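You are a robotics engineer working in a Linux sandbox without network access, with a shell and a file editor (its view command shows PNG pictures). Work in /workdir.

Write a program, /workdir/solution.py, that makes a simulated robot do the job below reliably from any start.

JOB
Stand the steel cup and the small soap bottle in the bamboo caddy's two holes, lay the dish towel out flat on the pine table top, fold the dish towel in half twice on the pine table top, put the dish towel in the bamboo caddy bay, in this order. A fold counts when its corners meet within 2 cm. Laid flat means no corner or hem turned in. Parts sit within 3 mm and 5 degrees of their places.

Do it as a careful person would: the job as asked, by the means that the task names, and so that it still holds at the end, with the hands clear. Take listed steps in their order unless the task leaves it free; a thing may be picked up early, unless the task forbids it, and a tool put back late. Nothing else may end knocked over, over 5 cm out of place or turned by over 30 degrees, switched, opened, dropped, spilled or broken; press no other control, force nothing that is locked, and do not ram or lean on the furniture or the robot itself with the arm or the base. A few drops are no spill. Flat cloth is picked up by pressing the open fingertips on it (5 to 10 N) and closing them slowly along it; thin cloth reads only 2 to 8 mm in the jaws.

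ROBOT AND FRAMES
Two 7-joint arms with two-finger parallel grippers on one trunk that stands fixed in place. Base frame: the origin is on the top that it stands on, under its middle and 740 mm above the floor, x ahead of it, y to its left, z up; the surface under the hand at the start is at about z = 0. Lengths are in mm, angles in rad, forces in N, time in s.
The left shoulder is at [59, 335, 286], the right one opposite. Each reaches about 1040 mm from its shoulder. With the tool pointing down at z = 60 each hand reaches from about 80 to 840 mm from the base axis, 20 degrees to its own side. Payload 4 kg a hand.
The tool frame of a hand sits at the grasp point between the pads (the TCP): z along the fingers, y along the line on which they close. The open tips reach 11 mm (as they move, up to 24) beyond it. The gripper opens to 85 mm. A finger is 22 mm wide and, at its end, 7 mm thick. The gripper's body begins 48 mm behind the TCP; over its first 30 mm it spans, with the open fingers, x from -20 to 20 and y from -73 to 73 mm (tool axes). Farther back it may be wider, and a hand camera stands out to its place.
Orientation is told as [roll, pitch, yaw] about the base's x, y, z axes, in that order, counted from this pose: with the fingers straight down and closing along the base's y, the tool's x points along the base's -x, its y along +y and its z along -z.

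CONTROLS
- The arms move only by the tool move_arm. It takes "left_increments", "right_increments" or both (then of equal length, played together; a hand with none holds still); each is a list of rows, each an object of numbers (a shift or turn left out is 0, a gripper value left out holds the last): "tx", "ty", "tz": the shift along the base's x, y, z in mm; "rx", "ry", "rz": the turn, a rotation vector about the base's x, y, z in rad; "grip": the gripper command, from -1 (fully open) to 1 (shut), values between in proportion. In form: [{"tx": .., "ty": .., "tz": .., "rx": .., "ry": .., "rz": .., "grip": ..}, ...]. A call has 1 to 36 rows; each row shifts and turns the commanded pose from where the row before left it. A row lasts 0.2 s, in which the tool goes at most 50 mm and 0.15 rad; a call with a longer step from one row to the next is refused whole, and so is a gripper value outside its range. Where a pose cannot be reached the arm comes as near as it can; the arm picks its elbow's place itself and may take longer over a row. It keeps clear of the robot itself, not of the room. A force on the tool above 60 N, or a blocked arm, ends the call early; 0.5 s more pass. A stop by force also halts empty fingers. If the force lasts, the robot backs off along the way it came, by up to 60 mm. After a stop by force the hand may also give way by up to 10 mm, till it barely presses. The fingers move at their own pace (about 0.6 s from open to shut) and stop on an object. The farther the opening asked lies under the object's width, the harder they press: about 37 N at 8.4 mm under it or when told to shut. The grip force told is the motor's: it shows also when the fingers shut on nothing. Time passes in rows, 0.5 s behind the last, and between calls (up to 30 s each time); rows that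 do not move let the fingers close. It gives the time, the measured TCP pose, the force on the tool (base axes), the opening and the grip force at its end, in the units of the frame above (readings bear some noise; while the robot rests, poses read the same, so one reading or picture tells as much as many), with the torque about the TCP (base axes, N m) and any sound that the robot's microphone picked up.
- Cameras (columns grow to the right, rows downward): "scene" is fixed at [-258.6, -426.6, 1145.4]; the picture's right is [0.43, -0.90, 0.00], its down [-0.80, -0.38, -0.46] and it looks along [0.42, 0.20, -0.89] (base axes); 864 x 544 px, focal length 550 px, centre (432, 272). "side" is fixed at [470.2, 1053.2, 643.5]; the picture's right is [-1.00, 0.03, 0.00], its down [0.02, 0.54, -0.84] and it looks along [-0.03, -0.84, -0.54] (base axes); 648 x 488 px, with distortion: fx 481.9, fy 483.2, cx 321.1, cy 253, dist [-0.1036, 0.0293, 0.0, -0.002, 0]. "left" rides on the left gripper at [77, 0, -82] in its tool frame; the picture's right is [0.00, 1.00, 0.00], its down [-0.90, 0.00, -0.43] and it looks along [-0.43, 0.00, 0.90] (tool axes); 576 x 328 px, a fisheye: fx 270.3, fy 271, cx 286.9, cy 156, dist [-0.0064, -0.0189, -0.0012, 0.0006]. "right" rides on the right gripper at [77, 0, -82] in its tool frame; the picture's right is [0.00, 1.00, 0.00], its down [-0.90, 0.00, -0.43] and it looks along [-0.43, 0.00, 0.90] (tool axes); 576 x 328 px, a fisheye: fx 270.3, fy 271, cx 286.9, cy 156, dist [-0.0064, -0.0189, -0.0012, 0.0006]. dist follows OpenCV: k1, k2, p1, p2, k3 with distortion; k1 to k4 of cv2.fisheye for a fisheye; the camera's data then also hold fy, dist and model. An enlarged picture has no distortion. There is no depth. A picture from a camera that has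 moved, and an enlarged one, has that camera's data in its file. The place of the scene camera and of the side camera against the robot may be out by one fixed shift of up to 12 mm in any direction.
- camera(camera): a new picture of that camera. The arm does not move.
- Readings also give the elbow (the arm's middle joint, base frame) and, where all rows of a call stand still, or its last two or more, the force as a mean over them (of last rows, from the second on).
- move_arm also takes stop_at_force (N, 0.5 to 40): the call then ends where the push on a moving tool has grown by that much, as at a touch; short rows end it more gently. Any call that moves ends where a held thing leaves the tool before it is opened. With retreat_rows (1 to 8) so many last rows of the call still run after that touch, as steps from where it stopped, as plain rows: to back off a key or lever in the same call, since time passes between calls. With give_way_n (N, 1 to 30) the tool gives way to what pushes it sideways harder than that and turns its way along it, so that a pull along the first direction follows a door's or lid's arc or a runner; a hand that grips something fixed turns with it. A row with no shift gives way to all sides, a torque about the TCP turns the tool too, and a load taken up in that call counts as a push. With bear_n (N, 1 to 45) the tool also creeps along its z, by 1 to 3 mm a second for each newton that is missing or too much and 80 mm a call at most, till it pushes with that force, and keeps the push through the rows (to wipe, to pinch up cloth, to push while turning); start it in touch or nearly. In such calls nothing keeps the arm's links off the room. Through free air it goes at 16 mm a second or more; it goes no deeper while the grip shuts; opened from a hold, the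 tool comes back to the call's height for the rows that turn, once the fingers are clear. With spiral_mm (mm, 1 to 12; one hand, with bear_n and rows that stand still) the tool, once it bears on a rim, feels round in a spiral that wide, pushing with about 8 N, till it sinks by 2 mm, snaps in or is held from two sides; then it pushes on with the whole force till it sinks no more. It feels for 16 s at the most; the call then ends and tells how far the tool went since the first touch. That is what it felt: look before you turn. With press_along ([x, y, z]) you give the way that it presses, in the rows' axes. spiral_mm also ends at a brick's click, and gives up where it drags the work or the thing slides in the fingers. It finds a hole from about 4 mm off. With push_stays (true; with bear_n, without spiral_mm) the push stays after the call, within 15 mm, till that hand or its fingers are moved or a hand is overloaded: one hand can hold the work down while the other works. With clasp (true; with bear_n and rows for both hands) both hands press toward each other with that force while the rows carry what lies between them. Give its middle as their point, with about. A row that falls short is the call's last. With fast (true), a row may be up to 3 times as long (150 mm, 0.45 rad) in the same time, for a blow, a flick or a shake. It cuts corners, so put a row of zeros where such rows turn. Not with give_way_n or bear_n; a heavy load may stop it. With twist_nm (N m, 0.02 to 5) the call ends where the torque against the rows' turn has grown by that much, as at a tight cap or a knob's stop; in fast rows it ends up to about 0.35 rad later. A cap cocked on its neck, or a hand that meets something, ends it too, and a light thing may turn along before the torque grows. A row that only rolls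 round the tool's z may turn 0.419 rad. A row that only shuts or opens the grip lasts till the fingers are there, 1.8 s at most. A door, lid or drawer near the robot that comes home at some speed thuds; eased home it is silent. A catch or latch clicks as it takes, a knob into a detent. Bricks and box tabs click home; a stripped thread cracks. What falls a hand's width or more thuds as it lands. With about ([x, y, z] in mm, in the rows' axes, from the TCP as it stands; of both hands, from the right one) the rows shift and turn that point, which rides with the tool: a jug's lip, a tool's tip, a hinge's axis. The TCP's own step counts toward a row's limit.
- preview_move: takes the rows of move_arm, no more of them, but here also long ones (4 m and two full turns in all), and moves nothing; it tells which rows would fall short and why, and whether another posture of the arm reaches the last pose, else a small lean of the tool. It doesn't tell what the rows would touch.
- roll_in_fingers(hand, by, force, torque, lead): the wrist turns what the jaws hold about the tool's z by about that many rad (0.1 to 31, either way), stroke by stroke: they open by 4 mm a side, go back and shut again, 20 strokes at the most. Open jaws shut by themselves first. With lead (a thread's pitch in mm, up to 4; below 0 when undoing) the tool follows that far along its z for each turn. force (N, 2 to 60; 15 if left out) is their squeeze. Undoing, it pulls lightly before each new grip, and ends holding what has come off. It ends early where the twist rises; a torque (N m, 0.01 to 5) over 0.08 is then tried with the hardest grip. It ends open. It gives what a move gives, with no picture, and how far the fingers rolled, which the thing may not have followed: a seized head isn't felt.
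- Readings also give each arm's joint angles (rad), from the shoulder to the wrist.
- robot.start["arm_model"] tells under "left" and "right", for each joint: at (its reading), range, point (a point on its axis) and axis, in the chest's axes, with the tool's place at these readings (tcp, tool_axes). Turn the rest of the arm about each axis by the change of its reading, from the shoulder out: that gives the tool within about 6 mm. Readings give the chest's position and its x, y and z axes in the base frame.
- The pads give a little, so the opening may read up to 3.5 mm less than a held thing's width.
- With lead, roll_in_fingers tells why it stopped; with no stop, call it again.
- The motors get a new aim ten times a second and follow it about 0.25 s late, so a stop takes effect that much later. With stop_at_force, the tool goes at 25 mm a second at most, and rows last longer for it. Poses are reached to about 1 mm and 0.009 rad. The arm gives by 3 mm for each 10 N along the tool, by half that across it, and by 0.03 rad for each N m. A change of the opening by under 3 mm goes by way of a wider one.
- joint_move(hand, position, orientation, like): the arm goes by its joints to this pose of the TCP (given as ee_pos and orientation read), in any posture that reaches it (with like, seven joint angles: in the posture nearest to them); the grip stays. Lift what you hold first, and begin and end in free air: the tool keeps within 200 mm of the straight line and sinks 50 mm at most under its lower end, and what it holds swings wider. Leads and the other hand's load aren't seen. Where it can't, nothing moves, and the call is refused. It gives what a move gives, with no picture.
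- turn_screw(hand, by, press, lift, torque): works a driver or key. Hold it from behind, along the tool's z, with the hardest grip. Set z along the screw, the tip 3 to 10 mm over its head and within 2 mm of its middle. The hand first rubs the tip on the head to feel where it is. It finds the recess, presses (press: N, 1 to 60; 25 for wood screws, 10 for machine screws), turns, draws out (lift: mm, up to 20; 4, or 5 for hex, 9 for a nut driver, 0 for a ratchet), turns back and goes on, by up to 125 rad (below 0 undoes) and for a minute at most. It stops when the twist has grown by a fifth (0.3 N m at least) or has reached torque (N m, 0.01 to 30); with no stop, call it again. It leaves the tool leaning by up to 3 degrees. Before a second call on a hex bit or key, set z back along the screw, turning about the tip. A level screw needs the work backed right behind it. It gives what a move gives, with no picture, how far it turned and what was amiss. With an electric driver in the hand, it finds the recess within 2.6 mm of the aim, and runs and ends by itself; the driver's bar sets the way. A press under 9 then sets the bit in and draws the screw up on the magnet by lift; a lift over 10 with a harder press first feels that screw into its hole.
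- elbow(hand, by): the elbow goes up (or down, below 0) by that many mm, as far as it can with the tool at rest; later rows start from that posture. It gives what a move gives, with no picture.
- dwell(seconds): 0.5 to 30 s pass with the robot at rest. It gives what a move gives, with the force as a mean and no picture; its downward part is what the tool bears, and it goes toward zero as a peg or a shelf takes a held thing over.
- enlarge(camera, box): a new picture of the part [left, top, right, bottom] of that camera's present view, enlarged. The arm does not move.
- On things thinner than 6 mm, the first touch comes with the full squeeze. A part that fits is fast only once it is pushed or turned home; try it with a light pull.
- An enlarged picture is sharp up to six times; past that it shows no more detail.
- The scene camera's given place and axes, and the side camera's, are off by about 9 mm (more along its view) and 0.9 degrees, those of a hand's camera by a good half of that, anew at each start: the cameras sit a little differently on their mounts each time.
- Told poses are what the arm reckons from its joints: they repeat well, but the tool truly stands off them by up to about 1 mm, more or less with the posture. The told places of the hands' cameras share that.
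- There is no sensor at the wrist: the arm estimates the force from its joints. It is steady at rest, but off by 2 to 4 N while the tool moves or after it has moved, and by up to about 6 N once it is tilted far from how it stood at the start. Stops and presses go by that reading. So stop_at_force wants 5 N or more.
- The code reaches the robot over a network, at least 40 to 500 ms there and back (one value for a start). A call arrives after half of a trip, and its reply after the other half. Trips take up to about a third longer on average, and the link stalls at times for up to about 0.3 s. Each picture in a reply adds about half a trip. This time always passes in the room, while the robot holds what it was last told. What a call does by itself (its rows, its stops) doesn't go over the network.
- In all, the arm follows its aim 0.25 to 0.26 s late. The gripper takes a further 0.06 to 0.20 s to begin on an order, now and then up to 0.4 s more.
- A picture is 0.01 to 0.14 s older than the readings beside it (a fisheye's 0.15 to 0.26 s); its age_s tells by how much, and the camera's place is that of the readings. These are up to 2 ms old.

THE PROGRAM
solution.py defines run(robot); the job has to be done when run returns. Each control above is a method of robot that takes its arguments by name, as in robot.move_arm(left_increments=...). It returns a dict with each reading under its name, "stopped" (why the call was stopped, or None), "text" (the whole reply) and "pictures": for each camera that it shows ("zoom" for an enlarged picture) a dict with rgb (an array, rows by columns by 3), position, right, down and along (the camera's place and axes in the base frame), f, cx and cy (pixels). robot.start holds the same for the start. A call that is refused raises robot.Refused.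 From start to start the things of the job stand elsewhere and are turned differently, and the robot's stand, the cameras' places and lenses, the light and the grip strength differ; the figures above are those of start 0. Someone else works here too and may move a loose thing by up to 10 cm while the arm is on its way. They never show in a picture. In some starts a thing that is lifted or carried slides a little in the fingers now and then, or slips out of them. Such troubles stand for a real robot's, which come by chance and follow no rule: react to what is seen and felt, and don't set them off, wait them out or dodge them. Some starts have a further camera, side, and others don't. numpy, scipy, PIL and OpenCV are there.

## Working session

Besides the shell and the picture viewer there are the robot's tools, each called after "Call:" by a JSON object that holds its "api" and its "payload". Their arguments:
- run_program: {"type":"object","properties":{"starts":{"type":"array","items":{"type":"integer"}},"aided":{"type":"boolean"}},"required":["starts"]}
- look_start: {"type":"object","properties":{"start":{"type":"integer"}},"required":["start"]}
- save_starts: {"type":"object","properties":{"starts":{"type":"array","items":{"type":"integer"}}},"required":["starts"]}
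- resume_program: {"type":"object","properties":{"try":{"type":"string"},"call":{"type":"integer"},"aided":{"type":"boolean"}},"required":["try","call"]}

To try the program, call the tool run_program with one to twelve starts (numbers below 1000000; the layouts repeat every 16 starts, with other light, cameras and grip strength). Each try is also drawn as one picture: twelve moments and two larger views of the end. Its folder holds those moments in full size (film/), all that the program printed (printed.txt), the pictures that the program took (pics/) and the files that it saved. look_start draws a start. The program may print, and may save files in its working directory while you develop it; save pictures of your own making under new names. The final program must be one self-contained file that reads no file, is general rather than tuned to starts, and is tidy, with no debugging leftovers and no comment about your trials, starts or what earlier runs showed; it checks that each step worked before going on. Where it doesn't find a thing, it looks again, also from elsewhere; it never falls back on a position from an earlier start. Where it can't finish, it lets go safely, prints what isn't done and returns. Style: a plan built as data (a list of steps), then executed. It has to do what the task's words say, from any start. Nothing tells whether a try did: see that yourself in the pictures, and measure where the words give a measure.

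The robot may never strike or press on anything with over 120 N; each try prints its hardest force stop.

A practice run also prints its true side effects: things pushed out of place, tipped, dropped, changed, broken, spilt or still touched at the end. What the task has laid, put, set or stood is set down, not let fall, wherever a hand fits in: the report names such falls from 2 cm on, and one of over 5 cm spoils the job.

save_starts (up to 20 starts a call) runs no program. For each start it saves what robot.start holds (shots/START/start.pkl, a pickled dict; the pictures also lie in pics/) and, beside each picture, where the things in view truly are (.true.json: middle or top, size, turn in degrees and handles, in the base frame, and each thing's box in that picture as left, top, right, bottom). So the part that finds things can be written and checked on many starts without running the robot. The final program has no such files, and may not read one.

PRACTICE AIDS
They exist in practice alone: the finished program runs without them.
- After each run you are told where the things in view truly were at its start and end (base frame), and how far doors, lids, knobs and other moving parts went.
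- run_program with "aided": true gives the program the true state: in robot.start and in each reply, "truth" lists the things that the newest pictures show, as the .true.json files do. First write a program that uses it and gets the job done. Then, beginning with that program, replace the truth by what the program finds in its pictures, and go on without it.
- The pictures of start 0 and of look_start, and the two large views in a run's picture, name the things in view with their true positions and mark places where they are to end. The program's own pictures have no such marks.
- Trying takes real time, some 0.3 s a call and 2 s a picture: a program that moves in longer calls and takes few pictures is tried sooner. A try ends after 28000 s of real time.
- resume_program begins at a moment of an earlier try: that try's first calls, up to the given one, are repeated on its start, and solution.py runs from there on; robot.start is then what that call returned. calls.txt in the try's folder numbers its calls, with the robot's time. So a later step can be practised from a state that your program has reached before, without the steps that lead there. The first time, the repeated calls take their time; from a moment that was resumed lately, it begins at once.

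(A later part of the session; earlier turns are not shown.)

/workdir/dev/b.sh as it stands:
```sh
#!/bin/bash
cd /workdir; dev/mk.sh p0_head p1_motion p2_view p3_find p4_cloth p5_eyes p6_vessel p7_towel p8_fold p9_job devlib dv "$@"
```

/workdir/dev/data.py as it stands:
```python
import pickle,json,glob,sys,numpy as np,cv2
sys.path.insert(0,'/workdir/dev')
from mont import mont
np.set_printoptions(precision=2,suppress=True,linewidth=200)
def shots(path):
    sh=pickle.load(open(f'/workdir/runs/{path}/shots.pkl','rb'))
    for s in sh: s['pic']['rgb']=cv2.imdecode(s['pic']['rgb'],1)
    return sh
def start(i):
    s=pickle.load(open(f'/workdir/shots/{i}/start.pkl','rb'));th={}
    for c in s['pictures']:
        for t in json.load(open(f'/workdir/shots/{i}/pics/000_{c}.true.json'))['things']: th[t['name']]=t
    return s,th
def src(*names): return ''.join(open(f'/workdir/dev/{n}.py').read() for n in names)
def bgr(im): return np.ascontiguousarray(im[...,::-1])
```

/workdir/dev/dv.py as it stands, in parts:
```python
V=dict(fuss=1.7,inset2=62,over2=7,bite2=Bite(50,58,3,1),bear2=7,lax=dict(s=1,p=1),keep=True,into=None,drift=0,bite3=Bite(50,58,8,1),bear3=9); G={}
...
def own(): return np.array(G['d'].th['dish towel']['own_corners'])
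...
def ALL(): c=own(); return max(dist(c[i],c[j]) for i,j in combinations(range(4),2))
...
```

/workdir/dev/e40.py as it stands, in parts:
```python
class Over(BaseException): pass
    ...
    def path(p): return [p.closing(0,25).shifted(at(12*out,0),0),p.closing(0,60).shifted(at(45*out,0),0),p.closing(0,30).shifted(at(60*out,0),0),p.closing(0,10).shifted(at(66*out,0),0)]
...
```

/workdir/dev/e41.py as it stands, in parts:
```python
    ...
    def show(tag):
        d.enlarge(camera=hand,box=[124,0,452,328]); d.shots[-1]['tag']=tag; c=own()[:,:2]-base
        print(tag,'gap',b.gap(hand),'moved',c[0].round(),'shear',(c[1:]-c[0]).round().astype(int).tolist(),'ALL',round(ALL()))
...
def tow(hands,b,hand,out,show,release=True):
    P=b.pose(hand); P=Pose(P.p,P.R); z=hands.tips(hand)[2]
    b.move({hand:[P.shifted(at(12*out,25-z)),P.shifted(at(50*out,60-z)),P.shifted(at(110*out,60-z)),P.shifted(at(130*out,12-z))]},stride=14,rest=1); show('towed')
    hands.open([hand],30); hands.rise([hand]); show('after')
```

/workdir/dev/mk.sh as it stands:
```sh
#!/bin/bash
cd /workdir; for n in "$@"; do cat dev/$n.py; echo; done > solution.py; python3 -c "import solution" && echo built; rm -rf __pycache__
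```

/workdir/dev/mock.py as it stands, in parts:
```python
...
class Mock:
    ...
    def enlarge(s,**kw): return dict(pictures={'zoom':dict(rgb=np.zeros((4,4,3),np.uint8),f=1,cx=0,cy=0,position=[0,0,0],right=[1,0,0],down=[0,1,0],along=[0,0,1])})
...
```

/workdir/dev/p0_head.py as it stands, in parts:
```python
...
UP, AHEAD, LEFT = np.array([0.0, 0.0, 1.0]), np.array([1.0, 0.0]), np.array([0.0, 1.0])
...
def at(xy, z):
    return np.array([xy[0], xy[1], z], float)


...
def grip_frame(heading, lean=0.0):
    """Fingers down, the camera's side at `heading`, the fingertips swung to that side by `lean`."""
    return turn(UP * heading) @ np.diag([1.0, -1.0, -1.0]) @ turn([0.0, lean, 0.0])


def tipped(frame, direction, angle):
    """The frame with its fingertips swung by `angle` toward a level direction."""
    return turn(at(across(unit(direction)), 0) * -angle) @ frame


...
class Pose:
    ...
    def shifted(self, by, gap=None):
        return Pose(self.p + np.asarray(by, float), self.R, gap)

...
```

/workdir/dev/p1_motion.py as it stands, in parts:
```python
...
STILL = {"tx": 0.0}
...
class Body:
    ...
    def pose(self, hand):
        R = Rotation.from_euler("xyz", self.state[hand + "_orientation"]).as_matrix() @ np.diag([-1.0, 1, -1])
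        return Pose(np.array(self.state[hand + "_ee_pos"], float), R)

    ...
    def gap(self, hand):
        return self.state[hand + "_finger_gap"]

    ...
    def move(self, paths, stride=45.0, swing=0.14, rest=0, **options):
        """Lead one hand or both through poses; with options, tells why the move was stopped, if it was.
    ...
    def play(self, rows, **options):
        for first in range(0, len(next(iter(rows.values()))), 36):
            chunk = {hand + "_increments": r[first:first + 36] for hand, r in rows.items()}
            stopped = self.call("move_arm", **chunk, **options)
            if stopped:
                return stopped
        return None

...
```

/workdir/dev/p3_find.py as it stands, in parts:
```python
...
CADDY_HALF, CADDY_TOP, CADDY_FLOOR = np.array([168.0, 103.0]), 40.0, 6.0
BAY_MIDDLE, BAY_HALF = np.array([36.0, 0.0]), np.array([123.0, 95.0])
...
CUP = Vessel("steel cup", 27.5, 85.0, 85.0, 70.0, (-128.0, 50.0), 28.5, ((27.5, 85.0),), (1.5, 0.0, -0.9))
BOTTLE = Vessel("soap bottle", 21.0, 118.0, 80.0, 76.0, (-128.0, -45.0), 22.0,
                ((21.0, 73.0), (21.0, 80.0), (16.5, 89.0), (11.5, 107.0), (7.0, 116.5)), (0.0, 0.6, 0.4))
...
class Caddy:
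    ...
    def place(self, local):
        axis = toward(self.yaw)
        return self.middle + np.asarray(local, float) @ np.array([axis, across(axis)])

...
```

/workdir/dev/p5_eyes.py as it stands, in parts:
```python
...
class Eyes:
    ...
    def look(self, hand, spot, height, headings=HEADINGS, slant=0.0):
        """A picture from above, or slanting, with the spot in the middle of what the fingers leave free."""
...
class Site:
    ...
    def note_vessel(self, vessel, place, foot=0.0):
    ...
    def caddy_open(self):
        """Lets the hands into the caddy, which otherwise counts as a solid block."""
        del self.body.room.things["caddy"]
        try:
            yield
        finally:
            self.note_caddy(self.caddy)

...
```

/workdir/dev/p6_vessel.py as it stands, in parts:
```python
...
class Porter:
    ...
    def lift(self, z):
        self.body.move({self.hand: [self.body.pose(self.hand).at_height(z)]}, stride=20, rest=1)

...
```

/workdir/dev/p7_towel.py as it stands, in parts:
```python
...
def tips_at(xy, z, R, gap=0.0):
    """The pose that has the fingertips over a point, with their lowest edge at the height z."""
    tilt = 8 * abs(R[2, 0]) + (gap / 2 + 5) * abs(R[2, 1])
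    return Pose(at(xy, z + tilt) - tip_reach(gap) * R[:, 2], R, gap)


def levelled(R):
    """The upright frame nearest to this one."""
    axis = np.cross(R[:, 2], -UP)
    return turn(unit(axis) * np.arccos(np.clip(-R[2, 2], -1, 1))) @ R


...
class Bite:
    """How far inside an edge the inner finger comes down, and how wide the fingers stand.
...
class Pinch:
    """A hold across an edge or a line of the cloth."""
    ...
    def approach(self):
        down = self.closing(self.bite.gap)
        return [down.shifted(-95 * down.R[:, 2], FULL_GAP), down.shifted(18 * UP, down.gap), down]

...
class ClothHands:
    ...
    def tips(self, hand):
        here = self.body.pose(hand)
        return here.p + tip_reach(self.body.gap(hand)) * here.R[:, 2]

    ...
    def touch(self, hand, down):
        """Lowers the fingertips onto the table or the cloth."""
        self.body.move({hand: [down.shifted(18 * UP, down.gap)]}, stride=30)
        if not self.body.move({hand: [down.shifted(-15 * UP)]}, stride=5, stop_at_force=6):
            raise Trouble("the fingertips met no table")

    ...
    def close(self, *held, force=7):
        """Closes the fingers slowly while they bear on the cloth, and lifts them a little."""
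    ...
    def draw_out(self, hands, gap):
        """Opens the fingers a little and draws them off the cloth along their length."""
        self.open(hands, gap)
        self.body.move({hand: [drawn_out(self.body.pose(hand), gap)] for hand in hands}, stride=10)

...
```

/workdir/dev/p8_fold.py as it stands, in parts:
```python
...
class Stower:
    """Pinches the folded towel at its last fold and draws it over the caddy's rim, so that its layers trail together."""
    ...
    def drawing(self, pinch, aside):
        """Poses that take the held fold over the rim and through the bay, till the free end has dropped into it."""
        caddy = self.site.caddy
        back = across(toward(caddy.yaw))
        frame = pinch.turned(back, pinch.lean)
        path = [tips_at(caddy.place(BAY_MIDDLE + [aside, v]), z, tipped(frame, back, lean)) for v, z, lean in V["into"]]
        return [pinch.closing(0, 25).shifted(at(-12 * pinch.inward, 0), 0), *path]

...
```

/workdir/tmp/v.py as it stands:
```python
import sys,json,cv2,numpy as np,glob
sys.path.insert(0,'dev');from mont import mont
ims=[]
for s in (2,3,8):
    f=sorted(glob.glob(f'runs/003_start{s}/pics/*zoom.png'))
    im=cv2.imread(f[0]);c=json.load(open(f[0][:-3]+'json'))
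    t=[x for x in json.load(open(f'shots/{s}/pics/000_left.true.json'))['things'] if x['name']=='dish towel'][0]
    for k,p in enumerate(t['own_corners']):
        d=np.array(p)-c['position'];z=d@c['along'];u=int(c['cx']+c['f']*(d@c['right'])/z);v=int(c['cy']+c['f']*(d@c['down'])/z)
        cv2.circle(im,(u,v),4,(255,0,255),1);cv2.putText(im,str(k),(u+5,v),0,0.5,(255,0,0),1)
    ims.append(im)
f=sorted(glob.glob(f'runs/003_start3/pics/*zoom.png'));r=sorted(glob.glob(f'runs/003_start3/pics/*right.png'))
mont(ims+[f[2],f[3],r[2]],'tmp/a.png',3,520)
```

```bash
cd /workdir; cat dev/p4_cloth.py; cat tmp/sg.py; cat tmp/sf.py; for v in 1 2 3 4 5 6 7 8; do echo v$v; grep -A1 'class Stower' dev/p8_v$v.py | tail -1; done
```

```text
# ---------------------------------------------------------------- seeing the towel

TOWEL_LENGTH, TOWEL_WIDTH = 411.0, 291.0
STRIPE_INSETS, STRIPE_HALF, STRIPE_PITCH = (21.0, 34.0), 7.0, 59.0


@dataclass
class Corner:
    """A corner of the towel; `long` and `short` run along its hems, and `blunt` of its point is missing."""
    p: np.ndarray
    long: np.ndarray
    short: np.ndarray
    score: float = 0.0
    blunt: float = 0.0
    sharp: float = 0.0


class Cloth:
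    """The towel as seen from above: maps of where it is, and of its white stripes."""

    def __init__(self, views, room, z=2.0):
        self.grid = grid = Grid((60, room.right), (room.back + 12, room.right + 1260), 1.5)
        cover, white, core, weight = np.zeros((4,) + grid.xy.shape[:2], np.float32)
        for view in views:
            yellow, strength, _ = tints(view.rgb)
            free = view.read(cv2.erode(view.free(), np.ones((5, 5)), borderValue=0), grid.level(z))
            free = (free > 0.99) * np.maximum(-unit(grid.level(z) - view.position)[..., 2], 0) ** 4
            free = (free / np.maximum(view.position[2], 50) ** 2).astype(np.float32)
            pale = ramp(strength, 0.75, 0.45)
            yellow = yellow + 0.15 * ramp(blur(view.rgb[..., 1], 0.8), 215, 240)
            cover += free * view.read(ramp(yellow - 0.02 - 0.16 * ramp(strength, 0.45, 1.1), -0.04, 0.08), grid.level(z))
            white += free * view.read(pale, grid.level(z))
            core += free * view.read(ramp(yellow, 0.25, 0.35) * (1 - pale), grid.level(z))
            weight += free
        self.seen = (weight > 0).astype(np.float32)
        cover, white, core = (layer / np.maximum(weight, 1e-12) for layer in (cover, white, core))
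        core = ndimage.binary_opening(core > 0.5, np.ones((3, 3)))
        between = cv2.morphologyEx(core.astype(np.uint8), cv2.MORPH_CLOSE, (disc(12, grid.step) > 0).astype(np.uint8))
        cover = np.maximum(cover, between * (white > 0.3))
        near = cv2.distanceTransform((~core).astype(np.uint8), cv2.DIST_L2, 3) * grid.step < 18
        labels, count = ndimage.label(ndimage.binary_opening((cover > 0.5) & near, np.ones((3, 3))))
        sizes = np.bincount(labels[core], minlength=count + 1)[1:]
        self.mask = ndimage.binary_fill_holes(labels == 1 + np.argmax(sizes)) if count else labels > 0
        self.area = self.mask.sum() * grid.step ** 2
        self.share = self.area / (TOWEL_LENGTH * TOWEL_WIDTH)
        self.cover = np.where(ndimage.binary_erosion(self.mask, iterations=2), 1,
                              cover * ndimage.binary_dilation(self.mask, iterations=2)).astype(np.float32)
        self.white = white * self.cover

    def middle(self):
        return self.grid.xy[self.mask].mean(axis=0)

    def outline(self):
        contour = max(cv2.findContours(self.mask.astype(np.uint8), cv2.RETR_EXTERNAL, cv2.CHAIN_APPROX_NONE)[0], key=len)
        return self.grid.place(contour[:, 0, ::-1])

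    def cut_off(self):
        """The points of the outline beyond which nothing was seen."""
        outline = self.outline()
        inside = outline[:, 0] < self.grid.xy[-1, 0, 0] - 20
        return outline[inside & (self.grid.read(cv2.erode(self.seen, np.ones((7, 7))), outline) < 0.5)]

    def around(self, place, radius):
        return self.mask & (np.linalg.norm(self.grid.xy - place, axis=-1) < radius)

    def grain(self, region):
        """The direction in which the stripes mostly run in a region."""
        inside = region & ndimage.binary_erosion(self.mask, iterations=3)
        along_x, along_y = (slope[inside] for slope in np.gradient(blur(self.white, 1.5)))
        return across(toward(np.angle(((along_x + 1j * along_y) ** 2).sum()) / 2))

    def tips(self):
        """The pointed places of the outline, each taken for a corner."""
        outline, tips = self.outline(), []
        crowd = self.grid.read(cv2.filter2D(self.cover, -1, disc(24, self.grid.step)), outline)
        pointed = (crowd < 0.42) & (crowd <= ndimage.minimum_filter1d(crowd, 25, mode="wrap"))
        for tip, share in sorted(zip(outline[pointed], crowd[pointed]), key=lambda pair: pair[1]):
            if all(dist(tip, other.p) > 25 for other in tips):
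                near = self.around(tip, 50)
                inward, long = self.grid.xy[near].mean(axis=0) - tip, self.grain(near)
                long, short = (np.copysign(1, way @ inward) * way for way in (long, across(long)))
                corner = self.squared(tip, long, short)
                tips.append(corner if dist(corner.p, tip) < 25 else Corner(tip, long, short))
                tips[-1].sharp = float(0.42 - share)
        return tips

    def hems(self):
        """Pairs of tips, the left one first, each with a merit that tells how like the ends of a long hem they look."""
        found = []
        for pair in combinations(sorted(self.tips(), key=lambda tip: -tip.p[1]), 2):
            span = pair[1].p - pair[0].p
            excess, ends = np.linalg.norm(span) - TOWEL_LENGTH - 10, []
            merit = -max(excess / 17, -excess / 150)
            for tip, long in zip(pair, (unit(span), -unit(span))):
                agrees = max(tip.long @ long, 0) ** 2
                merit += agrees * (1 + 3 * tip.score) + 3 * tip.sharp
                short = np.copysign(1, across(long) @ (tip.long + tip.short)) * across(long)
                ends.append(tip if agrees > 0.75 else Corner(tip.p, long, short))
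            if np.linalg.norm(span) > 220:
                found.append((merit, ends))
        return found

    def sides(self, way=-LEFT):
        """The four outermost tips, as two pairs that share a long side and run this way, the pair on its right first."""
        outline, long = self.outline(), self.grain(self.mask)
        long = long * np.copysign(1, long @ way)
        return [[self.squared(outline[np.argmin(outline @ (along + short))], along, short) for along in (long, -long)]
                for short in (across(long), -across(long))]

    def squared(self, tip, long, short):
        """The corner in which the two edges beside a tip meet, scored by the stripes next to it."""
        outline, lines = self.outline(), []
        off = outline - tip
        for along, aside in ((long, short), (short, long)):
            points = outline[(off @ along > 24) & (off @ along < 85) & (np.abs(off @ aside) < 0.5 * (off @ along) + 8)]
            if len(points) >= 10:
                line = cv2.fitLine(points.astype(np.float32), cv2.DIST_HUBER, 0, 0.01, 0.01)[:, 0].astype(float)
                lines.append((line[2:], line[:2] * np.sign(line[:2] @ along)))
        if len(lines) < 2 or abs(lines[0][1] @ lines[1][1]) > 0.6:
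            return Corner(tip, long, short)
        (a, long), (b, short) = lines
        p = a + long * ((b - a) @ across(short)) / (long @ across(short))
        blunt = ((outline - p) @ unit(long + short))[np.linalg.norm(outline - p, axis=1) < 60].min(initial=60)
        score = max(self.striped(p, long, short, inset + shift, 112)
                    for inset in STRIPE_INSETS for shift in (-3, -1.5, 0, 1.5, 3))
        return Corner(p, long, short, score, float(blunt))

    def striped(self, p, long, short, inset, depth):
        """How well the stripes beside a corner match those of a hem that lies flat, from 0 to 1."""
        u, v = np.arange(14, 42, 3.0), np.arange(1, depth, 1.0)
        white = self.grid.read(self.white, p + u[:, None, None] * long + v[:, None] * short).mean(axis=0)
        wanted = np.abs((v - inset + STRIPE_PITCH / 2) % STRIPE_PITCH - STRIPE_PITCH / 2) < STRIPE_HALF
        return float(np.minimum(white, wanted).sum() / np.maximum(white, wanted).sum())

    def spine(self, inset):
        """The points at which the flat towel's middle line is `inset` from its ends; it runs along a stripe's edge."""
        ends = [(a.p + b.p) / 2 for a, b in zip(*self.sides())]
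        along = unit(ends[1] - ends[0])
        ahead, u, v = across(along), np.arange(-18, 19, 3.0), np.arange(-29, 30.0)

        def stripe_from(place):
            white = self.grid.read(self.white, place + u[:, None, None] * along + v[:, None] * ahead).mean(axis=0)
            return np.angle(white @ np.exp(2j * np.pi * v / STRIPE_PITCH)) * STRIPE_PITCH / (2 * np.pi)

        middle = np.mean([self.edge_at(np.mean(ends, axis=0), way) for way in (ahead, -ahead)], axis=0)
        beside = np.copysign(np.ptp(STRIPE_INSETS) / 2, stripe_from(middle))
        note("spine", np.round([stripe_from(p) for p in (middle, ends[0] + inset * along, ends[1] - inset * along)], 1))  # dev
        return [p + (stripe_from(p) - beside) * ahead for p in (ends[0] + inset * along, ends[1] - inset * along)]

    def edge_at(self, place, outward):
        """Where the outline crosses the line through a place, farthest in this direction."""
        outline = self.outline()
        off = outline - place
        return place + outward * (off @ outward)[np.abs(off @ across(outward)) < 10].max(initial=0.0)

    def shift_to(self, later, place, radius=45.0, most=14.0, stripes=False):
        """How the outline near a place, and the stripes if asked, have shifted in a later look; None if not found again."""
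        if later.area < 300:
            return None
        shifts, misses = Grid((-most, -most), (most + 1, most + 1), 1.0).xy.reshape(-1, 2), []
        for then, now in ((self.mask, later.mask), (self.white > 0.5, later.white > 0.5))[:1 + stripes]:
            points = self.grid.xy[then ^ ndimage.binary_erosion(then)]
            points = points[np.linalg.norm(points - place, axis=1) < radius]
            points = points[later.grid.read(cv2.erode(later.seen, np.ones((9, 9))), points) > 0.5]
            away = ndimage.distance_transform_edt(now == ndimage.binary_erosion(now), later.grid.step)
            misses += [later.grid.read(np.minimum(away, 8).astype(np.float32), point + shifts) for point in points]
        if len(misses) < 12:
            return np.zeros(2)
        misses = np.mean(misses, axis=0) + 0.5 * np.linalg.norm(shifts, axis=1) / most
        return shifts[np.argmin(misses)] if misses.min() < 4.5 else None

    def box(self):
        """The middle, the length and the width of the smallest rectangle round the towel, and the direction of its length."""
        middle, size, angle = cv2.minAreaRect(self.outline().astype(np.float32))
        along = toward(np.radians(angle + 90 * (size[1] > size[0])))
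        return np.array(middle), max(size), min(size), along * np.copysign(1, -along[1])

    def lag(self, corner):
        """How far from a folded towel's end the top layer's first stripe stops or bends; the layer below has its own elsewhere."""
        u, v = np.arange(0, 76.0), np.arange(4, 56.0)
        white = self.grid.read(self.white, corner.p + u[:, None, None] * corner.long + v[:, None] * corner.short)
        stripe = white[48:].mean(axis=0)
        alike = np.minimum(white, stripe).sum(axis=1) / np.maximum(np.maximum(white, stripe).sum(axis=1), 1)
        return float(u[:48][alike[:48] < 0.55].max(initial=0))
import re,glob,sys,numpy as np
# signed layer offsets through the stow: layers sorted by z at the packet stage
for r in sys.argv[1:]:
  for d in sorted(glob.glob(f'/workdir/runs/{r}_start*')):
    try: L=open(d+'/notes.txt').read().splitlines()
    except Exception: continue
    ev=[]; flat=None
    for l in L:
        m=re.match(r'(== )?(\w+) #(\d+) @(\d+) (\d+) ((?:-?\d+ -?\d+ -?\d+\|?){4}) o ([\d.]+) top (\d+) P (\d+) (\d+) ALL (\d+) ?(.*)',l)
        if l.startswith('scooped') and ev: ev.append(('g',l.split()[1],0,0))
        if not m: continue
        c=np.array([p.split() for p in m[6].split('|')],int)
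        if m[2]=='spread':
            o=np.argsort(c[:,0]); nr,fr=o[:2],o[2:]; nl,nr_=nr[np.argsort(-c[nr,1])]; fl,fr_=fr[np.argsort(-c[fr,1])]; order=[fl,nl,nr_,fr_]; ev=[]; continue
        if m[2] in('packet','fold2','nudged'): ev=[(m[2],c,m[11],m[3])]
        elif ev and m[2] in('under','rim','in','stow'): ev.append((m[2],c,m[11],m[3]))
        if m[2]=='stow' and ev and any(e[0]=='g' for e in ev):
            if int(ev[0][2])<45:
                print(d[14:].replace('_start','.'),end=' ')
                for t,c,a,k in ev:
                    if t=='g': print('g'+c,end=' '); continue
                    if t=='in': continue
                    c=c[order]; print(f"{t[:3]}{a:>3}",' '.join(f"{v[0]:3d},{v[1]:3d}" for v in c[1:]-c[0]),end=' | ')
                print()
            ev=[]
import re,glob,sys,numpy as np
# signed offsets: strip (left top-bottom, right top-bottom) and packet layers 1,2,3 against the bottom one
S=[];P=[]
for r in sys.argv[1:]:
  for d in sorted(glob.glob(f'/workdir/runs/{r}_start*')):
    L=open(d+'/notes.txt').read().splitlines(); st=None; var=''; ex=''
    for l in L:
        if l[0]=='{': var=l.replace("'",'').replace(' ','')
        m=re.match(r'(== )?(\w+) #(\d+) @(\d+) (\d+) ((?:-?\d+ -?\d+ -?\d+\|?){4}) o ([\d.]+) top (\d+) P (\d+) (\d+) ALL (\d+) ?(.*)',l)
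        if not m: continue
        c=np.array([p.split() for p in m[6].split('|')],int)
        if m[2]=='spread':
            o=np.argsort(c[:,0]); nr,fr=o[:2],o[2:]; nl,nr_=nr[np.argsort(-c[nr,1])]; fl,fr_=fr[np.argsort(-c[fr,1])]; order=[fl,nl,nr_,fr_]; stage=0; fl_=re.search(r'flaw([\d.]+)',l); z0=c[order][:,2]; continue
        c=c[order] if 'order' in dir() else c
        if m[2] in('strip','fold1') and stage==0: st=np.r_[c[1]-c[0],c[2]-c[3]]; S.append(st); stage=1; line=f"{d[14:].replace('_start','.')} z{z0} strip L{c[1,:2]-c[0,:2]} R{c[2,:2]-c[3,:2]} z{c[:,2]}"
        if m[2]=='land2': ex=f'land{c[2,:2]-c[0,:2]}{c[3,:2]-c[0,:2]}'
        if m[2] in('packet','fold2') and stage==1:
            stage=2; print(line,'|',m[11],*[v for v in (c[1:]-c[0])[:,:2]],'z',c[:,2],var[-22:] if 'over' in var else ''); P.append((c[1:]-c[0]).ravel())
        if stage==1 and m[2] in('strip','fold1') and max(int(m[9]),int(m[10]))>25 and int(m[9])<400: print(line)
S,P=np.array(S),np.array(P); P=P[np.abs(P).max(1)<60]
print('strip med',np.median(S,0),'mad',np.median(np.abs(S-np.median(S,0)),0)*1.48); print('packet med',np.median(P,0),'mad',(np.median(np.abs(P-np.median(P,0)),0)*1.48).round())
v1
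    """Takes the folded towel by its last fold and draws it over the caddy's rim, so that its layers trail together."""
v2
    """Takes the folded towel by its last fold and draws it over the caddy's rim, so that its layers trail together."""
v3
    """Takes the folded towel by its last fold and draws it over the caddy's rim, so that its layers trail together."""
v4
    """Takes the folded towel by its last fold and draws it over the caddy's rim, so that its layers trail together."""
v5
    """Turns the folded towel to lie like the bay, takes it by its folded side and draws it over the caddy's rim."""
v6
    """Lifts the folded towel by its open end, which keeps the corners together, and lays it down along the bay."""
v7
    """Takes the folded towel by its last fold and draws it over the caddy's far rim, so that its layers trail together."""
v8
    """Turns the folded towel to lie like the bay, takes it by its folded side and draws it over the caddy's rim."""
```

```bash
cd /workdir; python3 tmp/sg.py 046 047 048 2>&1 | cut -c1-220 | tail -40; echo; python3 tmp/sf.py 049 2>&1 | cut -c1-220| tail -30
```

```text
046.273 fol 14  -5, -7  -5,  2  -2,-10 | und 14  -7,  5   2,  4 -10,  2 | g3.7 rim199  -6, -4 107,-168  94,-170 | sto203  -6, -6 151,-135 142,-141 | 
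046.274 fol 20  -5, -5  -4,  2  -4,-14 | und 19  -5,  5   2,  5 -13,  4 | g6.0 rim222  -4, -4 119,-187 104,-187 | sto209  -4, -6 144,-151 129,-151 | 
046.277 fol 26 -10,  8 -15, 17  -9,  7 | und 27   8, 10  17, 15   6,  9 | g4.4 rim 19  10,  5  18,  5   6,  2 | sto 22   8, -8  18,-10   8,-11 | 
046.278 fol 23  -5, -6 -11,  6 -13,-16 | und 23  -6,  6   6, 11 -15, 15 | g2.7 rim 22  -4,  5   9, -6 -12,  2 | sto 31  -1, -6  20,-24   3,-15 | 
046.281 fol 16  -5, -3  -6,  3  -1, -8 | und 15  -4,  4   2,  6  -8,  1 | g2.2 rim206  -3, -3 108,-175  82,-188 | sto202  -3, -3 140,-140 120,-162 | 
046.284 fol 37   3,-19  -8, 16  -1,-15 | und 37 -20, -3  15,  9 -15,  4 | g3.2 rim 50 -23,-12  26,-21  -7,-23 | sto 49 -17, -7  30,-18  -4,-20 | 
046.286 fol 15  -3, -4  -4, -2  -7, -8 | und 17  -3,  4  -1,  4  -9,  7 | g3.6 rim202  -1, -9 108,-171  98,-169 | sto221  -2, -9 161,-152 151,-151 | 
046.288 fol 31  -7, -4 -16, 16   0, 26 | und 31  -6,  7  15, 18  25,  2 | g2.5 rim 24  -3,  8  20, 13  17,  1 | sto 26   0,  0  23,  4  21,  4 | 
047.290 pac 20  -6, -3 -15, -5 -13,-12 | und 20  -6, -3 -15, -5 -13,-12 | g7.2 rim 39  -2, -6 -16,-28 -14,-35 | sto 36   1, -7  -6,-31  -4,-35 | 
047.291 pac 18  -7, -4  -6,  5  -6,-11 | und 18  -7, -4  -6,  5  -6,-11 | g2.8 rim 16  -7, -5  -4,  3  -4,-12 | sto 17  -2,  0   5,  6   7,-10 | 
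047.294 pac 21  -3, -2  -5, 19   1, 16 | und 22  -3, -3  -5, 19   2, 16 | g1.9 rim 33  -3, -3   0, 16  -1,-14 | sto 33   2,  0  14, 24  15, -9 | 
047.298 pac 20  -8, -5 -16,  4 -17, -8 | und 20  -7, -5 -16,  4 -17, -8 | g4.8 rim 23  -9, -8 -16,  1 -19,-11 | sto 29  -8,-17 -17,-10 -19,-21 | 
047.300 pac 22  -3, -4  -2, 16  -3, -4 | und 23  -3, -4  -2, 17  -4, -3 | g1.9 rim 27  -4, -4  -2, 14  -5,-13 | sto 34   1, -2   3, 11   0,-22 | 

049.304 z[ 4 18  3 17] strip L[  7 -12] R[-2 -3] z[ 1 20  4  1] | 25 [-2 -3] [ 1 13] [-2  4] z [ 1  6  1 24] 
049.305 z[ 1 17  5  1] strip L[  3 -11] R[-2 -4] z[ 1 18  6  1] | 12 [-5 -9] [0 0] [-1 -7] z [1 7 8 9] 
049.305 z[1 7 1 1] strip L[-5  6] R[-4  8] z[12 17  1  1] | 175 [-5  6] [10 13] [ -28 -157] z [ 1  3 17  4] 
049.306 z[ 5 15  5  6] strip L[-2 -3] R[-5 -3] z[ 1 16  5  3] | 15 [-6 -3] [-3  4] [-2 -7] z [ 1  2  3 13] 
049.307 z[ 1  2 12  1] strip L[-17  22] R[-10  10] z[ 3  5 15  1]
049.307 z[ 1  2 12  1] strip L[-17  22] R[-10  10] z[ 3  5 15  1] | 28 [-18  22] [-10  23] [ 1 17] z [ 3  1 11 15] 
049.310 z[3 9 6 1] strip L[-5 -4] R[-7 -4] z[ 1 10  7  1] | 16 [-6 -5] [-7  1] [ -6 -11] z [ 1  1  2 11] 
049.312 z[ 1 23  3  4] strip L[  9 -24] R[-1 -8] z[ 3 24  4  1]
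049.312 z[ 1 23  3  4] strip L[  9 -24] R[-1 -8] z[ 3 24  4  1] | 212 [ -3 -11] [ 5 -6] [  41 -208] z [ 4 16 28  2] 
049.313 z[ 2 13  3  3] strip L[ 1 -3] R[-5 -2] z[ 1 14  3  1] | 17 [-1 -2] [ 7 12] [ 6 -1] z [ 1  2  8 12] 
049.318 z[ 3 12  1  1] strip L[-10 -20] R[  4 -25] z[ 1 14  1 19]
049.318 z[ 3 12  1  1] strip L[-10 -20] R[  4 -25] z[ 1 14  1 19] | 21 [-12 -17] [ -6 -12] [-6  0] z [1 4 6 2] 
strip med [-2. -4. 13. -4. -3.  3.] mad [ 7.4  11.84  5.92  2.96  1.48  2.96]
packet med [-6. -3.  1. -3.  4.  5. -2. -1. 11.] mad [ 6.  3.  3.  6. 12.  4.  4.  9.  1.]
```

```bash
cd /workdir; cat > tmp/t43.sh <<'EOF'
cd /workdir; cat > dev/e42.py <<F
def sloping(xy, z, heading, inward, slope, gap=0.0):
    R = tipped(grip_frame(heading), inward, np.pi / 2 - slope)
    return tips_at(xy + gap / 2 * np.sin(slope) * inward, z, R, gap)
def trial(hands,b,hand,edge,inward,h,show):
    D,S,GP,LIFT,END=$1
    over,down,under=[sloping(edge+k*inward,z,h,inward,S,GP) for k,z in ((-25,60),(-12,0),(D,0))]
    b.move({hand:[over]}); hands.touch(hand,down); lift=(b.pose(hand).p[2]+0.8-down.p[2])*UP; print('lift',lift[2].round(1))
    b.move({hand:[down.shifted(lift),under.shifted(lift)]},stride=3,rest=1); show('under')
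    b.move({hand:[sloping(edge+D*inward,LIFT,h,inward,S,g).shifted(lift,g) for g in np.linspace(GP,END,6)[1:]]},rest=3); show('closed')
    tow(hands,b,hand,-inward,show)
F
dev/b.sh e41 e42; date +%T
EOF
bash tmp/t43.sh 14,0.6,32,2,0; python3 tmp/sh.py 049 | cut -c1-200
```

```text
built
10:19:41
a  049.305 #26 g 4.0  12  -5, -9   0,  0  -1, -7 | und  -1,  0   0, -4   1, -6 | rim   3, -2   0,-18   1,-20 | aft  44   5, -2   4,-28   3,-36
a  049.306 #31 g 3.1  35  -5, -3  -6,-17  -3,-33 | und   0,  0   2, -1   2, -8 | rim   2, -1   5,-10   5,-18 | aft  67   2, -1   8,-16   2,-33
a  049.310 #26 g 2.7  16  -6, -5  -7,  1  -6,-11 | und   0,  0   2,  1  -1,-14 | rim   0,  0   7, -2   0,-21 | aft  34   0,  0   7, -1   0,-21
a  049.313 #27 g 3.2  17  -1, -2   7, 12   6, -1 | und   0,  0   1,  0  -1,-10 | rim  -1,  0   2, -5  -2,-19 | aft  37   0,  0   6,-12  -3,-34
a  049.313 #32 g 2.0  37  -1, -2  13,  0   3,-35 | und  -1,  1   0,  1  -1,  3 | rim   0,  0   0,  0  -1,  2 | aft  35   0,  0   0,  0  -1,  2
aB 049.310 #42 g 2.3  35  -6, -4   0,  0  -9,-32 | und   0,  0  -1,  0  -1, -1 | rim   0,  0   1, -1  -1, -4 | sto  30   3,  3   4,  0   1,  8
b  049.313 #37 g 2.0  35  -1, -2  13,  0   2,-33 | und  -1,  0   0,  0  -1,  1 | rim   0,  0   0, -1  -2,  0 | aft  37  -1,  0   1, -1  -3, -1
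b  049.318 #25 g 8.0  21 -12,-17  -6,-12  -6,  0 | und   0,  1   0, -2  -1, -6 | rim  -2, -1  -1,-10  -5,-17 | aft  33   0, -6   0,-19  -3,-21
bA 049.313 #43 g 2.0  37  -2, -2  14, -1  -1,-34 | und   0,  1   0,  0   0,  1 | rim   1,  0   0,  1   3,  0 | sto  30   2,  0   1, -2   2, 18
c  049.305 #31 g 3.1  44   0,-11   4,-28   2,-43 | und   1,  0   0,  1  -1, -3 | rim   0,  1   2, -2  -2,-12 | aft  60   0,  1   4, -4  -3,-17
c  049.307 #35 g 2.8  49 -15, 23   0,  1 -12,-26 | und   0,  1   0,  1  -1,  1 | rim   1,  0   0, -4   0, -5 | aft  53   1,  0   0, -4   0, -4
c  049.318 #35 g 3.2  43 -13,-18  -9,-42  -8,-39 | und   0,  1  -1,  0  -2, -6 | rim  -1,  1  -3, -5  -4,-15 | aft  65  -1,  1  -3, -7  -6,-24
d  049.304 #26 g 8.4  25  -2, -3   1, 13  -2,  4 | und   0, -1   0,  0  -1,-12 | rim   0, -2   1, -2  -1,-19 | aft  32   0, -2   2, -4   1,-21
d  049.304 #31 g 3.3  32  -2, -5   3,  9  -1,-17 | und   0,  0   1,  0  -1, -6 | rim   1,  0   2, -7   0,-15 | aft  38   1,  0   2, -7  -3,-16
d  049.306 #26 g 3.1  15  -6, -3  -3,  4  -2, -7 | und   0,  1   0, -6   1,-12 | rim   0,  1  -4,-18  -2,-24 | aft  35   1,  0  -3,-21  -1,-26
d  049.307 #30 g 3.6  28 -18, 22 -10, 23   1, 17 | und   1,  0   6,-11  -2,-21 | rim   2,  1  11,-15  -1,-25 | aft  49   3,  1  10,-22 -13,-43
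d  049.310 #31 g 2.0  34  -6, -5   0,  0  -6,-32 | und   0,  0   0,  0  -1,  1 | rim   0,  1   0,  0  -2,  0 | aft  34   0,  1   0,  0  -2,  0
d  049.318 #30 g 3.6  33 -12,-23  -6,-31  -9,-21 | und   3, -5   0, -1   2, -4 | rim  -1,  5  -3, -8   1,-15 | aft  43  -1,  5  -3,-11   1,-18
e  049.310 #36 g 2.3  34  -6, -4   0,  0  -8,-32 | und   0,  0   0,  0  -1,  1 | rim   0,  0   0,  0  -1,  0 | aft  35   0,  0   0,  0  -1,  0
eB 049.307 #41 g 3.2  53 -14, 23   0, -3 -12,-30 | und  -1,  1   0,  1  -1,  1 | rim  -2,  0   0, -1   0, -1 | sto  39   9,-24  13,  0  14,  2
```

Call:
{"api": "resume_program", "payload": {"try": "049_start310", "call": 135, "aided": true}}

```text
start 310: the program ran to its end; ended at 299 s after 8 calls; force stops 0; side effects: dish towel is still touched; picture: runs/051_start310/film.png
truly, at the start (base frame, mm): steel brush cup middle [312.0, -553.0, 43.0], turned 96.0 degrees; small soap bottle middle [421.0, -520.0, 59.0], turned 16.0 degrees; dish towel middle [428.0, 367.0, 25.0], its own corners [[299.0, 347.0, 6.0], [418.0, 357.0, 1.0], [559.0, 350.0, 2.0], [409.0, 278.0, 1.0]], 23% lying open; pine table top top [348.0, -25.0, 0.0], turned -90.0 degrees; bamboo caddy bay top [444.0, -345.0, 6.0], turned -90.0 degrees; bamboo caddy middle [408.0, -345.0, 20.0], turned -90.0 degrees
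truly, at the end (base frame, mm): steel brush cup middle [312.0, -553.0, 43.0], turned 96.0 degrees; small soap bottle middle [421.0, -520.0, 59.0], turned 16.0 degrees; dish towel middle [526.0, 138.0, 5.0], its own corners [[460.0, 238.0, 1.0], [454.0, 234.0, 1.0], [454.0, 240.0, 2.0], [451.0, 218.0, 11.0]], 25% lying open; pine table top top [348.0, -25.0, 0.0], turned -90.0 degrees; bamboo caddy bay top [444.0, -345.0, 6.0], turned -90.0 degrees; bamboo caddy middle [408.0, -345.0, 20.0], turned -90.0 degrees
lift 2.5
under gap 32.4 moved [-1.  4.] shear [[0, 1], [0, 1], [0, 2]] ALL 15
closed gap 1.6 moved [-1.  4.] shear [[0, 1], [1, 1], [-3, -9]] ALL 24
the right arm would touch something near [ 539. -107.   26.]
```

```bash
cd /workdir; cat tmp/raw.py; python3 tmp/raw.py 2 600 051.310:under,closed
```

```text
import sys; sys.path.insert(0,'/workdir/dev')
from data import *
# raw.py cols size run[:tags] ...
cols,size=map(int,sys.argv[1:3]); ims=[]
for a in sys.argv[3:]:
    r,_,tags=a.partition(':'); r=r.replace('.','_start')
    for k,s in enumerate(shots(r)):
        if tags and s['tag'] not in tags.split(',') and str(k) not in tags.split(','): continue
        im=bgr(s['pic']['rgb']); im=cv2.resize(im,(size,int(size*im.shape[0]/im.shape[1])),interpolation=cv2.INTER_AREA); cv2.putText(im,f"{r.replace('_start','.')} {k} {s['tag']}",(4,16),0,.5,(255,255,0),1); ims.append(im)
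mont(ims,'/workdir/tmp/a.png',cols,size); print(len(ims))
2
```

View /workdir/tmp/a.png

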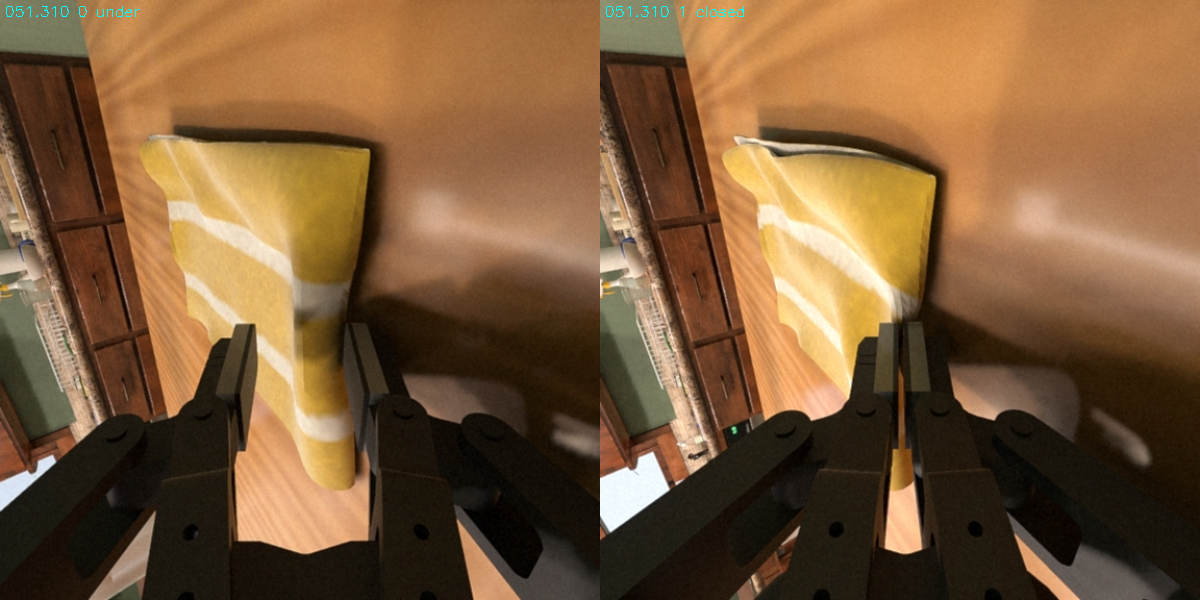

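```bash
cd /workdir; cat > tmp/t43.sh <<'EOF'
cd /workdir; cat > dev/e42.py <<F
def sloping(xy, z, heading, inward, slope, gap=0.0):
    R = tipped(grip_frame(heading), inward, np.pi / 2 - slope)
    return tips_at(xy + gap / 2 * np.sin(slope) * inward, z, R, gap)
def trial(hands,b,hand,edge,inward,h,show):
    D0,D,S,GP,LIFT=$1
    b.room.things.pop('caddy'); b.snag=lambda *a:None
    over,down,under=[sloping(edge+k*inward,z,h,inward,S,GP) for k,z in ((-25,60),(min(D0,-8),0),(D0,0))]
    b.move({hand:[over]}); hands.touch(hand,down); lift=(b.pose(hand).p[2]+0.8-down.p[2])*UP
    b.move({hand:[down.shifted(lift),under.shifted(lift)]},stride=3,rest=1); show('under')
    b.move({hand:[sloping(edge+k*inward,LIFT,h,inward,S,g).shifted(lift,g) for k,g in zip(np.linspace(D0,D,7)[1:],np.linspace(GP,0,7)[1:])]},rest=3); show('closed')
    P=b.pose(hand); out=-inward
    b.move({hand:[P.shifted(at(10*out,25)),P.shifted(at(40*out,65)),P.shifted(at(90*out,70))]},stride=14,rest=1); show('towed')
F
dev/b.sh e41 e42; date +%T
EOF
bash tmp/t43.sh -6,16,0.6,32,0.5
```

```text
built
10:22:08
```

Call:
{"api": "resume_program", "payload": {"try": "049_start310", "call": 135, "aided": true}}

```text
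start 310: the program ran to its end; ended at 301 s after 11 calls; force stops 0; side effects: none; picture: runs/052_start310/film.png
truly, at the start (base frame, mm): steel brush cup middle [312.0, -553.0, 43.0], turned 96.0 degrees; small soap bottle middle [421.0, -520.0, 59.0], turned 16.0 degrees; dish towel middle [428.0, 367.0, 25.0], its own corners [[299.0, 347.0, 6.0], [418.0, 357.0, 1.0], [559.0, 350.0, 2.0], [409.0, 278.0, 1.0]], 23% lying open; pine table top top [348.0, -25.0, 0.0], turned -90.0 degrees; bamboo caddy bay top [444.0, -345.0, 6.0], turned -90.0 degrees; bamboo caddy middle [408.0, -345.0, 20.0], turned -90.0 degrees
truly, at the end (base frame, mm): steel brush cup middle [312.0, -553.0, 43.0], turned 96.0 degrees; small soap bottle middle [421.0, -520.0, 59.0], turned 16.0 degrees; dish towel middle [526.0, 139.0, 5.0], its own corners [[460.0, 239.0, 1.0], [454.0, 234.0, 1.0], [454.0, 240.0, 2.0], [454.0, 229.0, 11.0]], 25% lying open; pine table top top [348.0, -25.0, 0.0], turned -90.0 degrees; bamboo caddy bay top [444.0, -345.0, 6.0], turned -90.0 degrees; bamboo caddy middle [408.0, -345.0, 20.0], turned -90.0 degrees
under gap 32.4 moved [0. 0.] shear [[0, 0], [0, 0], [0, 0]] ALL 16
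closed gap 0.0 moved [-1.  5.] shear [[0, 0], [1, 0], [0, 1]] ALL 15
towed gap 0.0 moved [-1.  5.] shear [[0, 0], [1, 0], [0, 1]] ALL 15
```

```bash
cd /workdir; bash tmp/t43.sh 0,24,0.6,32,0.5
```

```text
built
10:23:33
```

Call:
{"api": "resume_program", "payload": {"try": "049_start310", "call": 135, "aided": true}}

```text
start 310: the program ran to its end; ended at 302 s after 11 calls; force stops 0; side effects: dish towel is still touched; picture: runs/053_start310/film.png
truly, at the start (base frame, mm): steel brush cup middle [312.0, -553.0, 43.0], turned 96.0 degrees; small soap bottle middle [421.0, -520.0, 59.0], turned 16.0 degrees; dish towel middle [428.0, 367.0, 25.0], its own corners [[299.0, 347.0, 6.0], [418.0, 357.0, 1.0], [559.0, 350.0, 2.0], [409.0, 278.0, 1.0]], 23% lying open; pine table top top [348.0, -25.0, 0.0], turned -90.0 degrees; bamboo caddy bay top [444.0, -345.0, 6.0], turned -90.0 degrees; bamboo caddy middle [408.0, -345.0, 20.0], turned -90.0 degrees
truly, at the end (base frame, mm): steel brush cup middle [312.0, -553.0, 43.0], turned 96.0 degrees; small soap bottle middle [421.0, -520.0, 59.0], turned 16.0 degrees; dish towel middle [531.0, 44.0, 20.0], its own corners [[469.0, 145.0, 1.0], [463.0, 140.0, 1.0], [463.0, 145.0, 3.0], [457.0, 119.0, 9.0]], 24% lying open; pine table top top [348.0, -25.0, 0.0], turned -90.0 degrees; bamboo caddy bay top [444.0, -345.0, 6.0], turned -90.0 degrees; bamboo caddy middle [408.0, -345.0, 20.0], turned -90.0 degrees
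under gap 32.4 moved [0. 0.] shear [[0, 0], [0, 0], [0, 1]] ALL 15
closed gap 2.0 moved [1. 9.] shear [[0, 0], [0, 0], [-3, -5]] ALL 21
towed gap 1.6 moved [  8. -89.] shear [[0, 0], [1, -1], [-6, -15]] ALL 30
```

```bash
cd /workdir; python3 tmp/raw.py 3 440 052.310 053.310
```

```text
6
```

View /workdir/tmp/a.png

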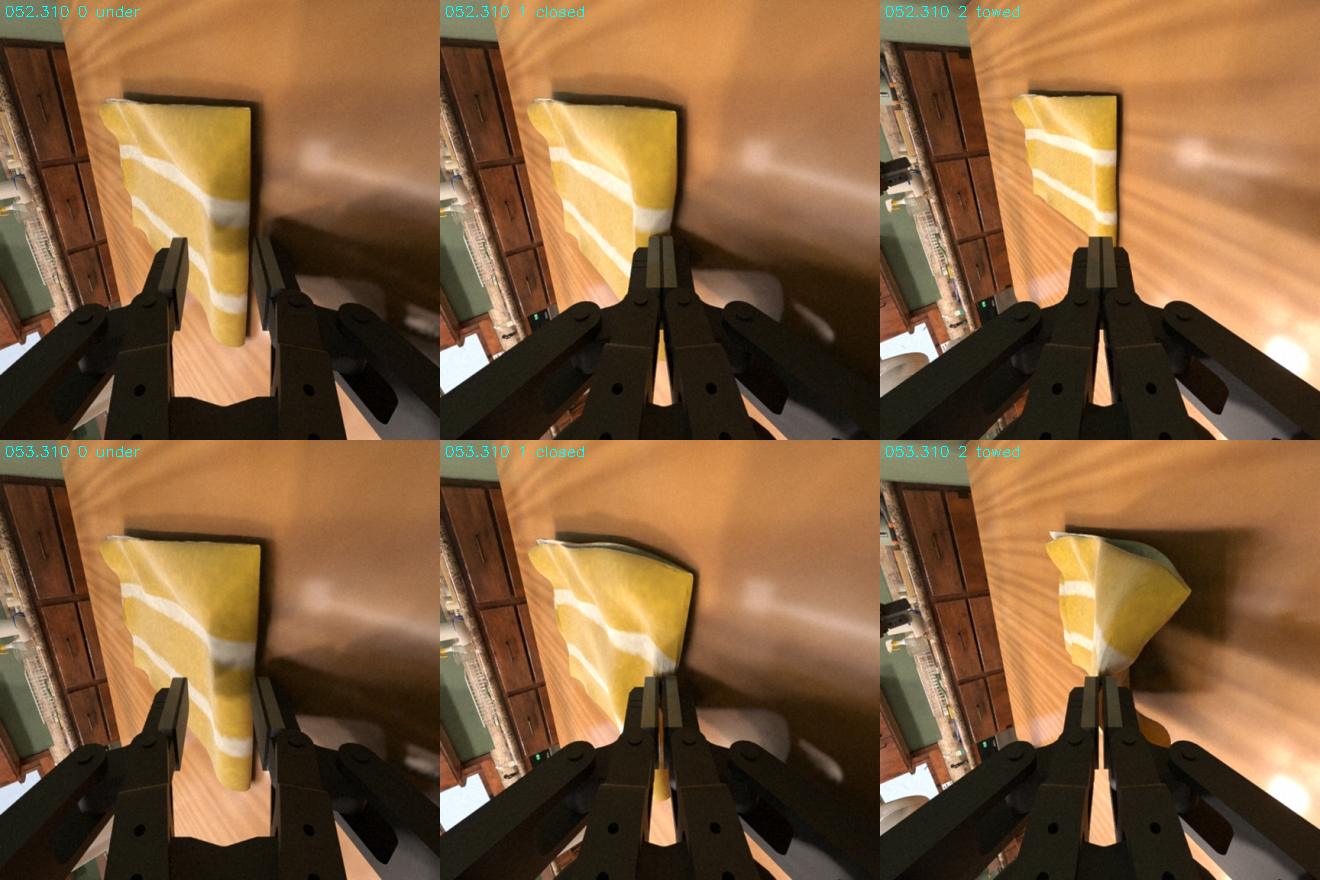

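```bash
cd /workdir; cat > tmp/t44.sh <<'EOF'
cd /workdir; cat > dev/e42.py <<F
def trial(hands,b,hand,edge,inward,h,show):
    site=hands.site; st=Stower(hands); V['into']=$2
    def show(tag,look=False):
        d=G['d']
        if look: hands.eyes.look(hand,site.caddy.place(BAY_MIDDLE),300)
        else: d.enlarge(camera=hand,box=[124,0,452,328])
        d.shots[-1]['tag']=tag; c=own(); print(tag,'gap',b.gap(hand),c[0].round(),(c[1:]-c[0]).round().astype(int).tolist(),'ALL',round(ALL()))
    p=Pinch(hand,edge,inward,h,0.,Bite($1)); path=st.drawing(p,0)
    for v in (CUP,BOTTLE): site.note_vessel(v,site.caddy.place(v.hole),CADDY_FLOOR)
    with site.caddy_open():
        hands.touch(hand,p.approach()[-1]); hands.close(p,force=7)
        b.move({hand:path[:3]},stride=14); show('rim')
        b.move({hand:path[3:-1]},stride=12,rest=1); show('top'); b.move({hand:path[-1:]},stride=6,rest=1)
        hands.draw_out([hand],26); show('in')
        R=levelled(b.pose(hand).R); xy=site.caddy.place(BAY_MIDDLE+$3)
        b.move({hand:[tips_at(xy,70,R)]}); show('over'); hands.touch(hand,tips_at(xy,8,R)); print(hands.tips(hand).round())
        for k in range(3):
            b.play({hand:[{'ty':4.}]*2+[{'ty':2.},STILL]},bear_n=4,press_along=[0,0,-1]); show('stroke')
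        b.move({hand:[b.pose(hand).shifted(70*UP,85)]},stride=20); show('end',True)
F
dev/b.sh e41 e42; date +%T
EOF
bash tmp/t44.sh 24,32,8,1 "INTO['A']" "[-40,20]"
```

```text
built
10:26:23
```

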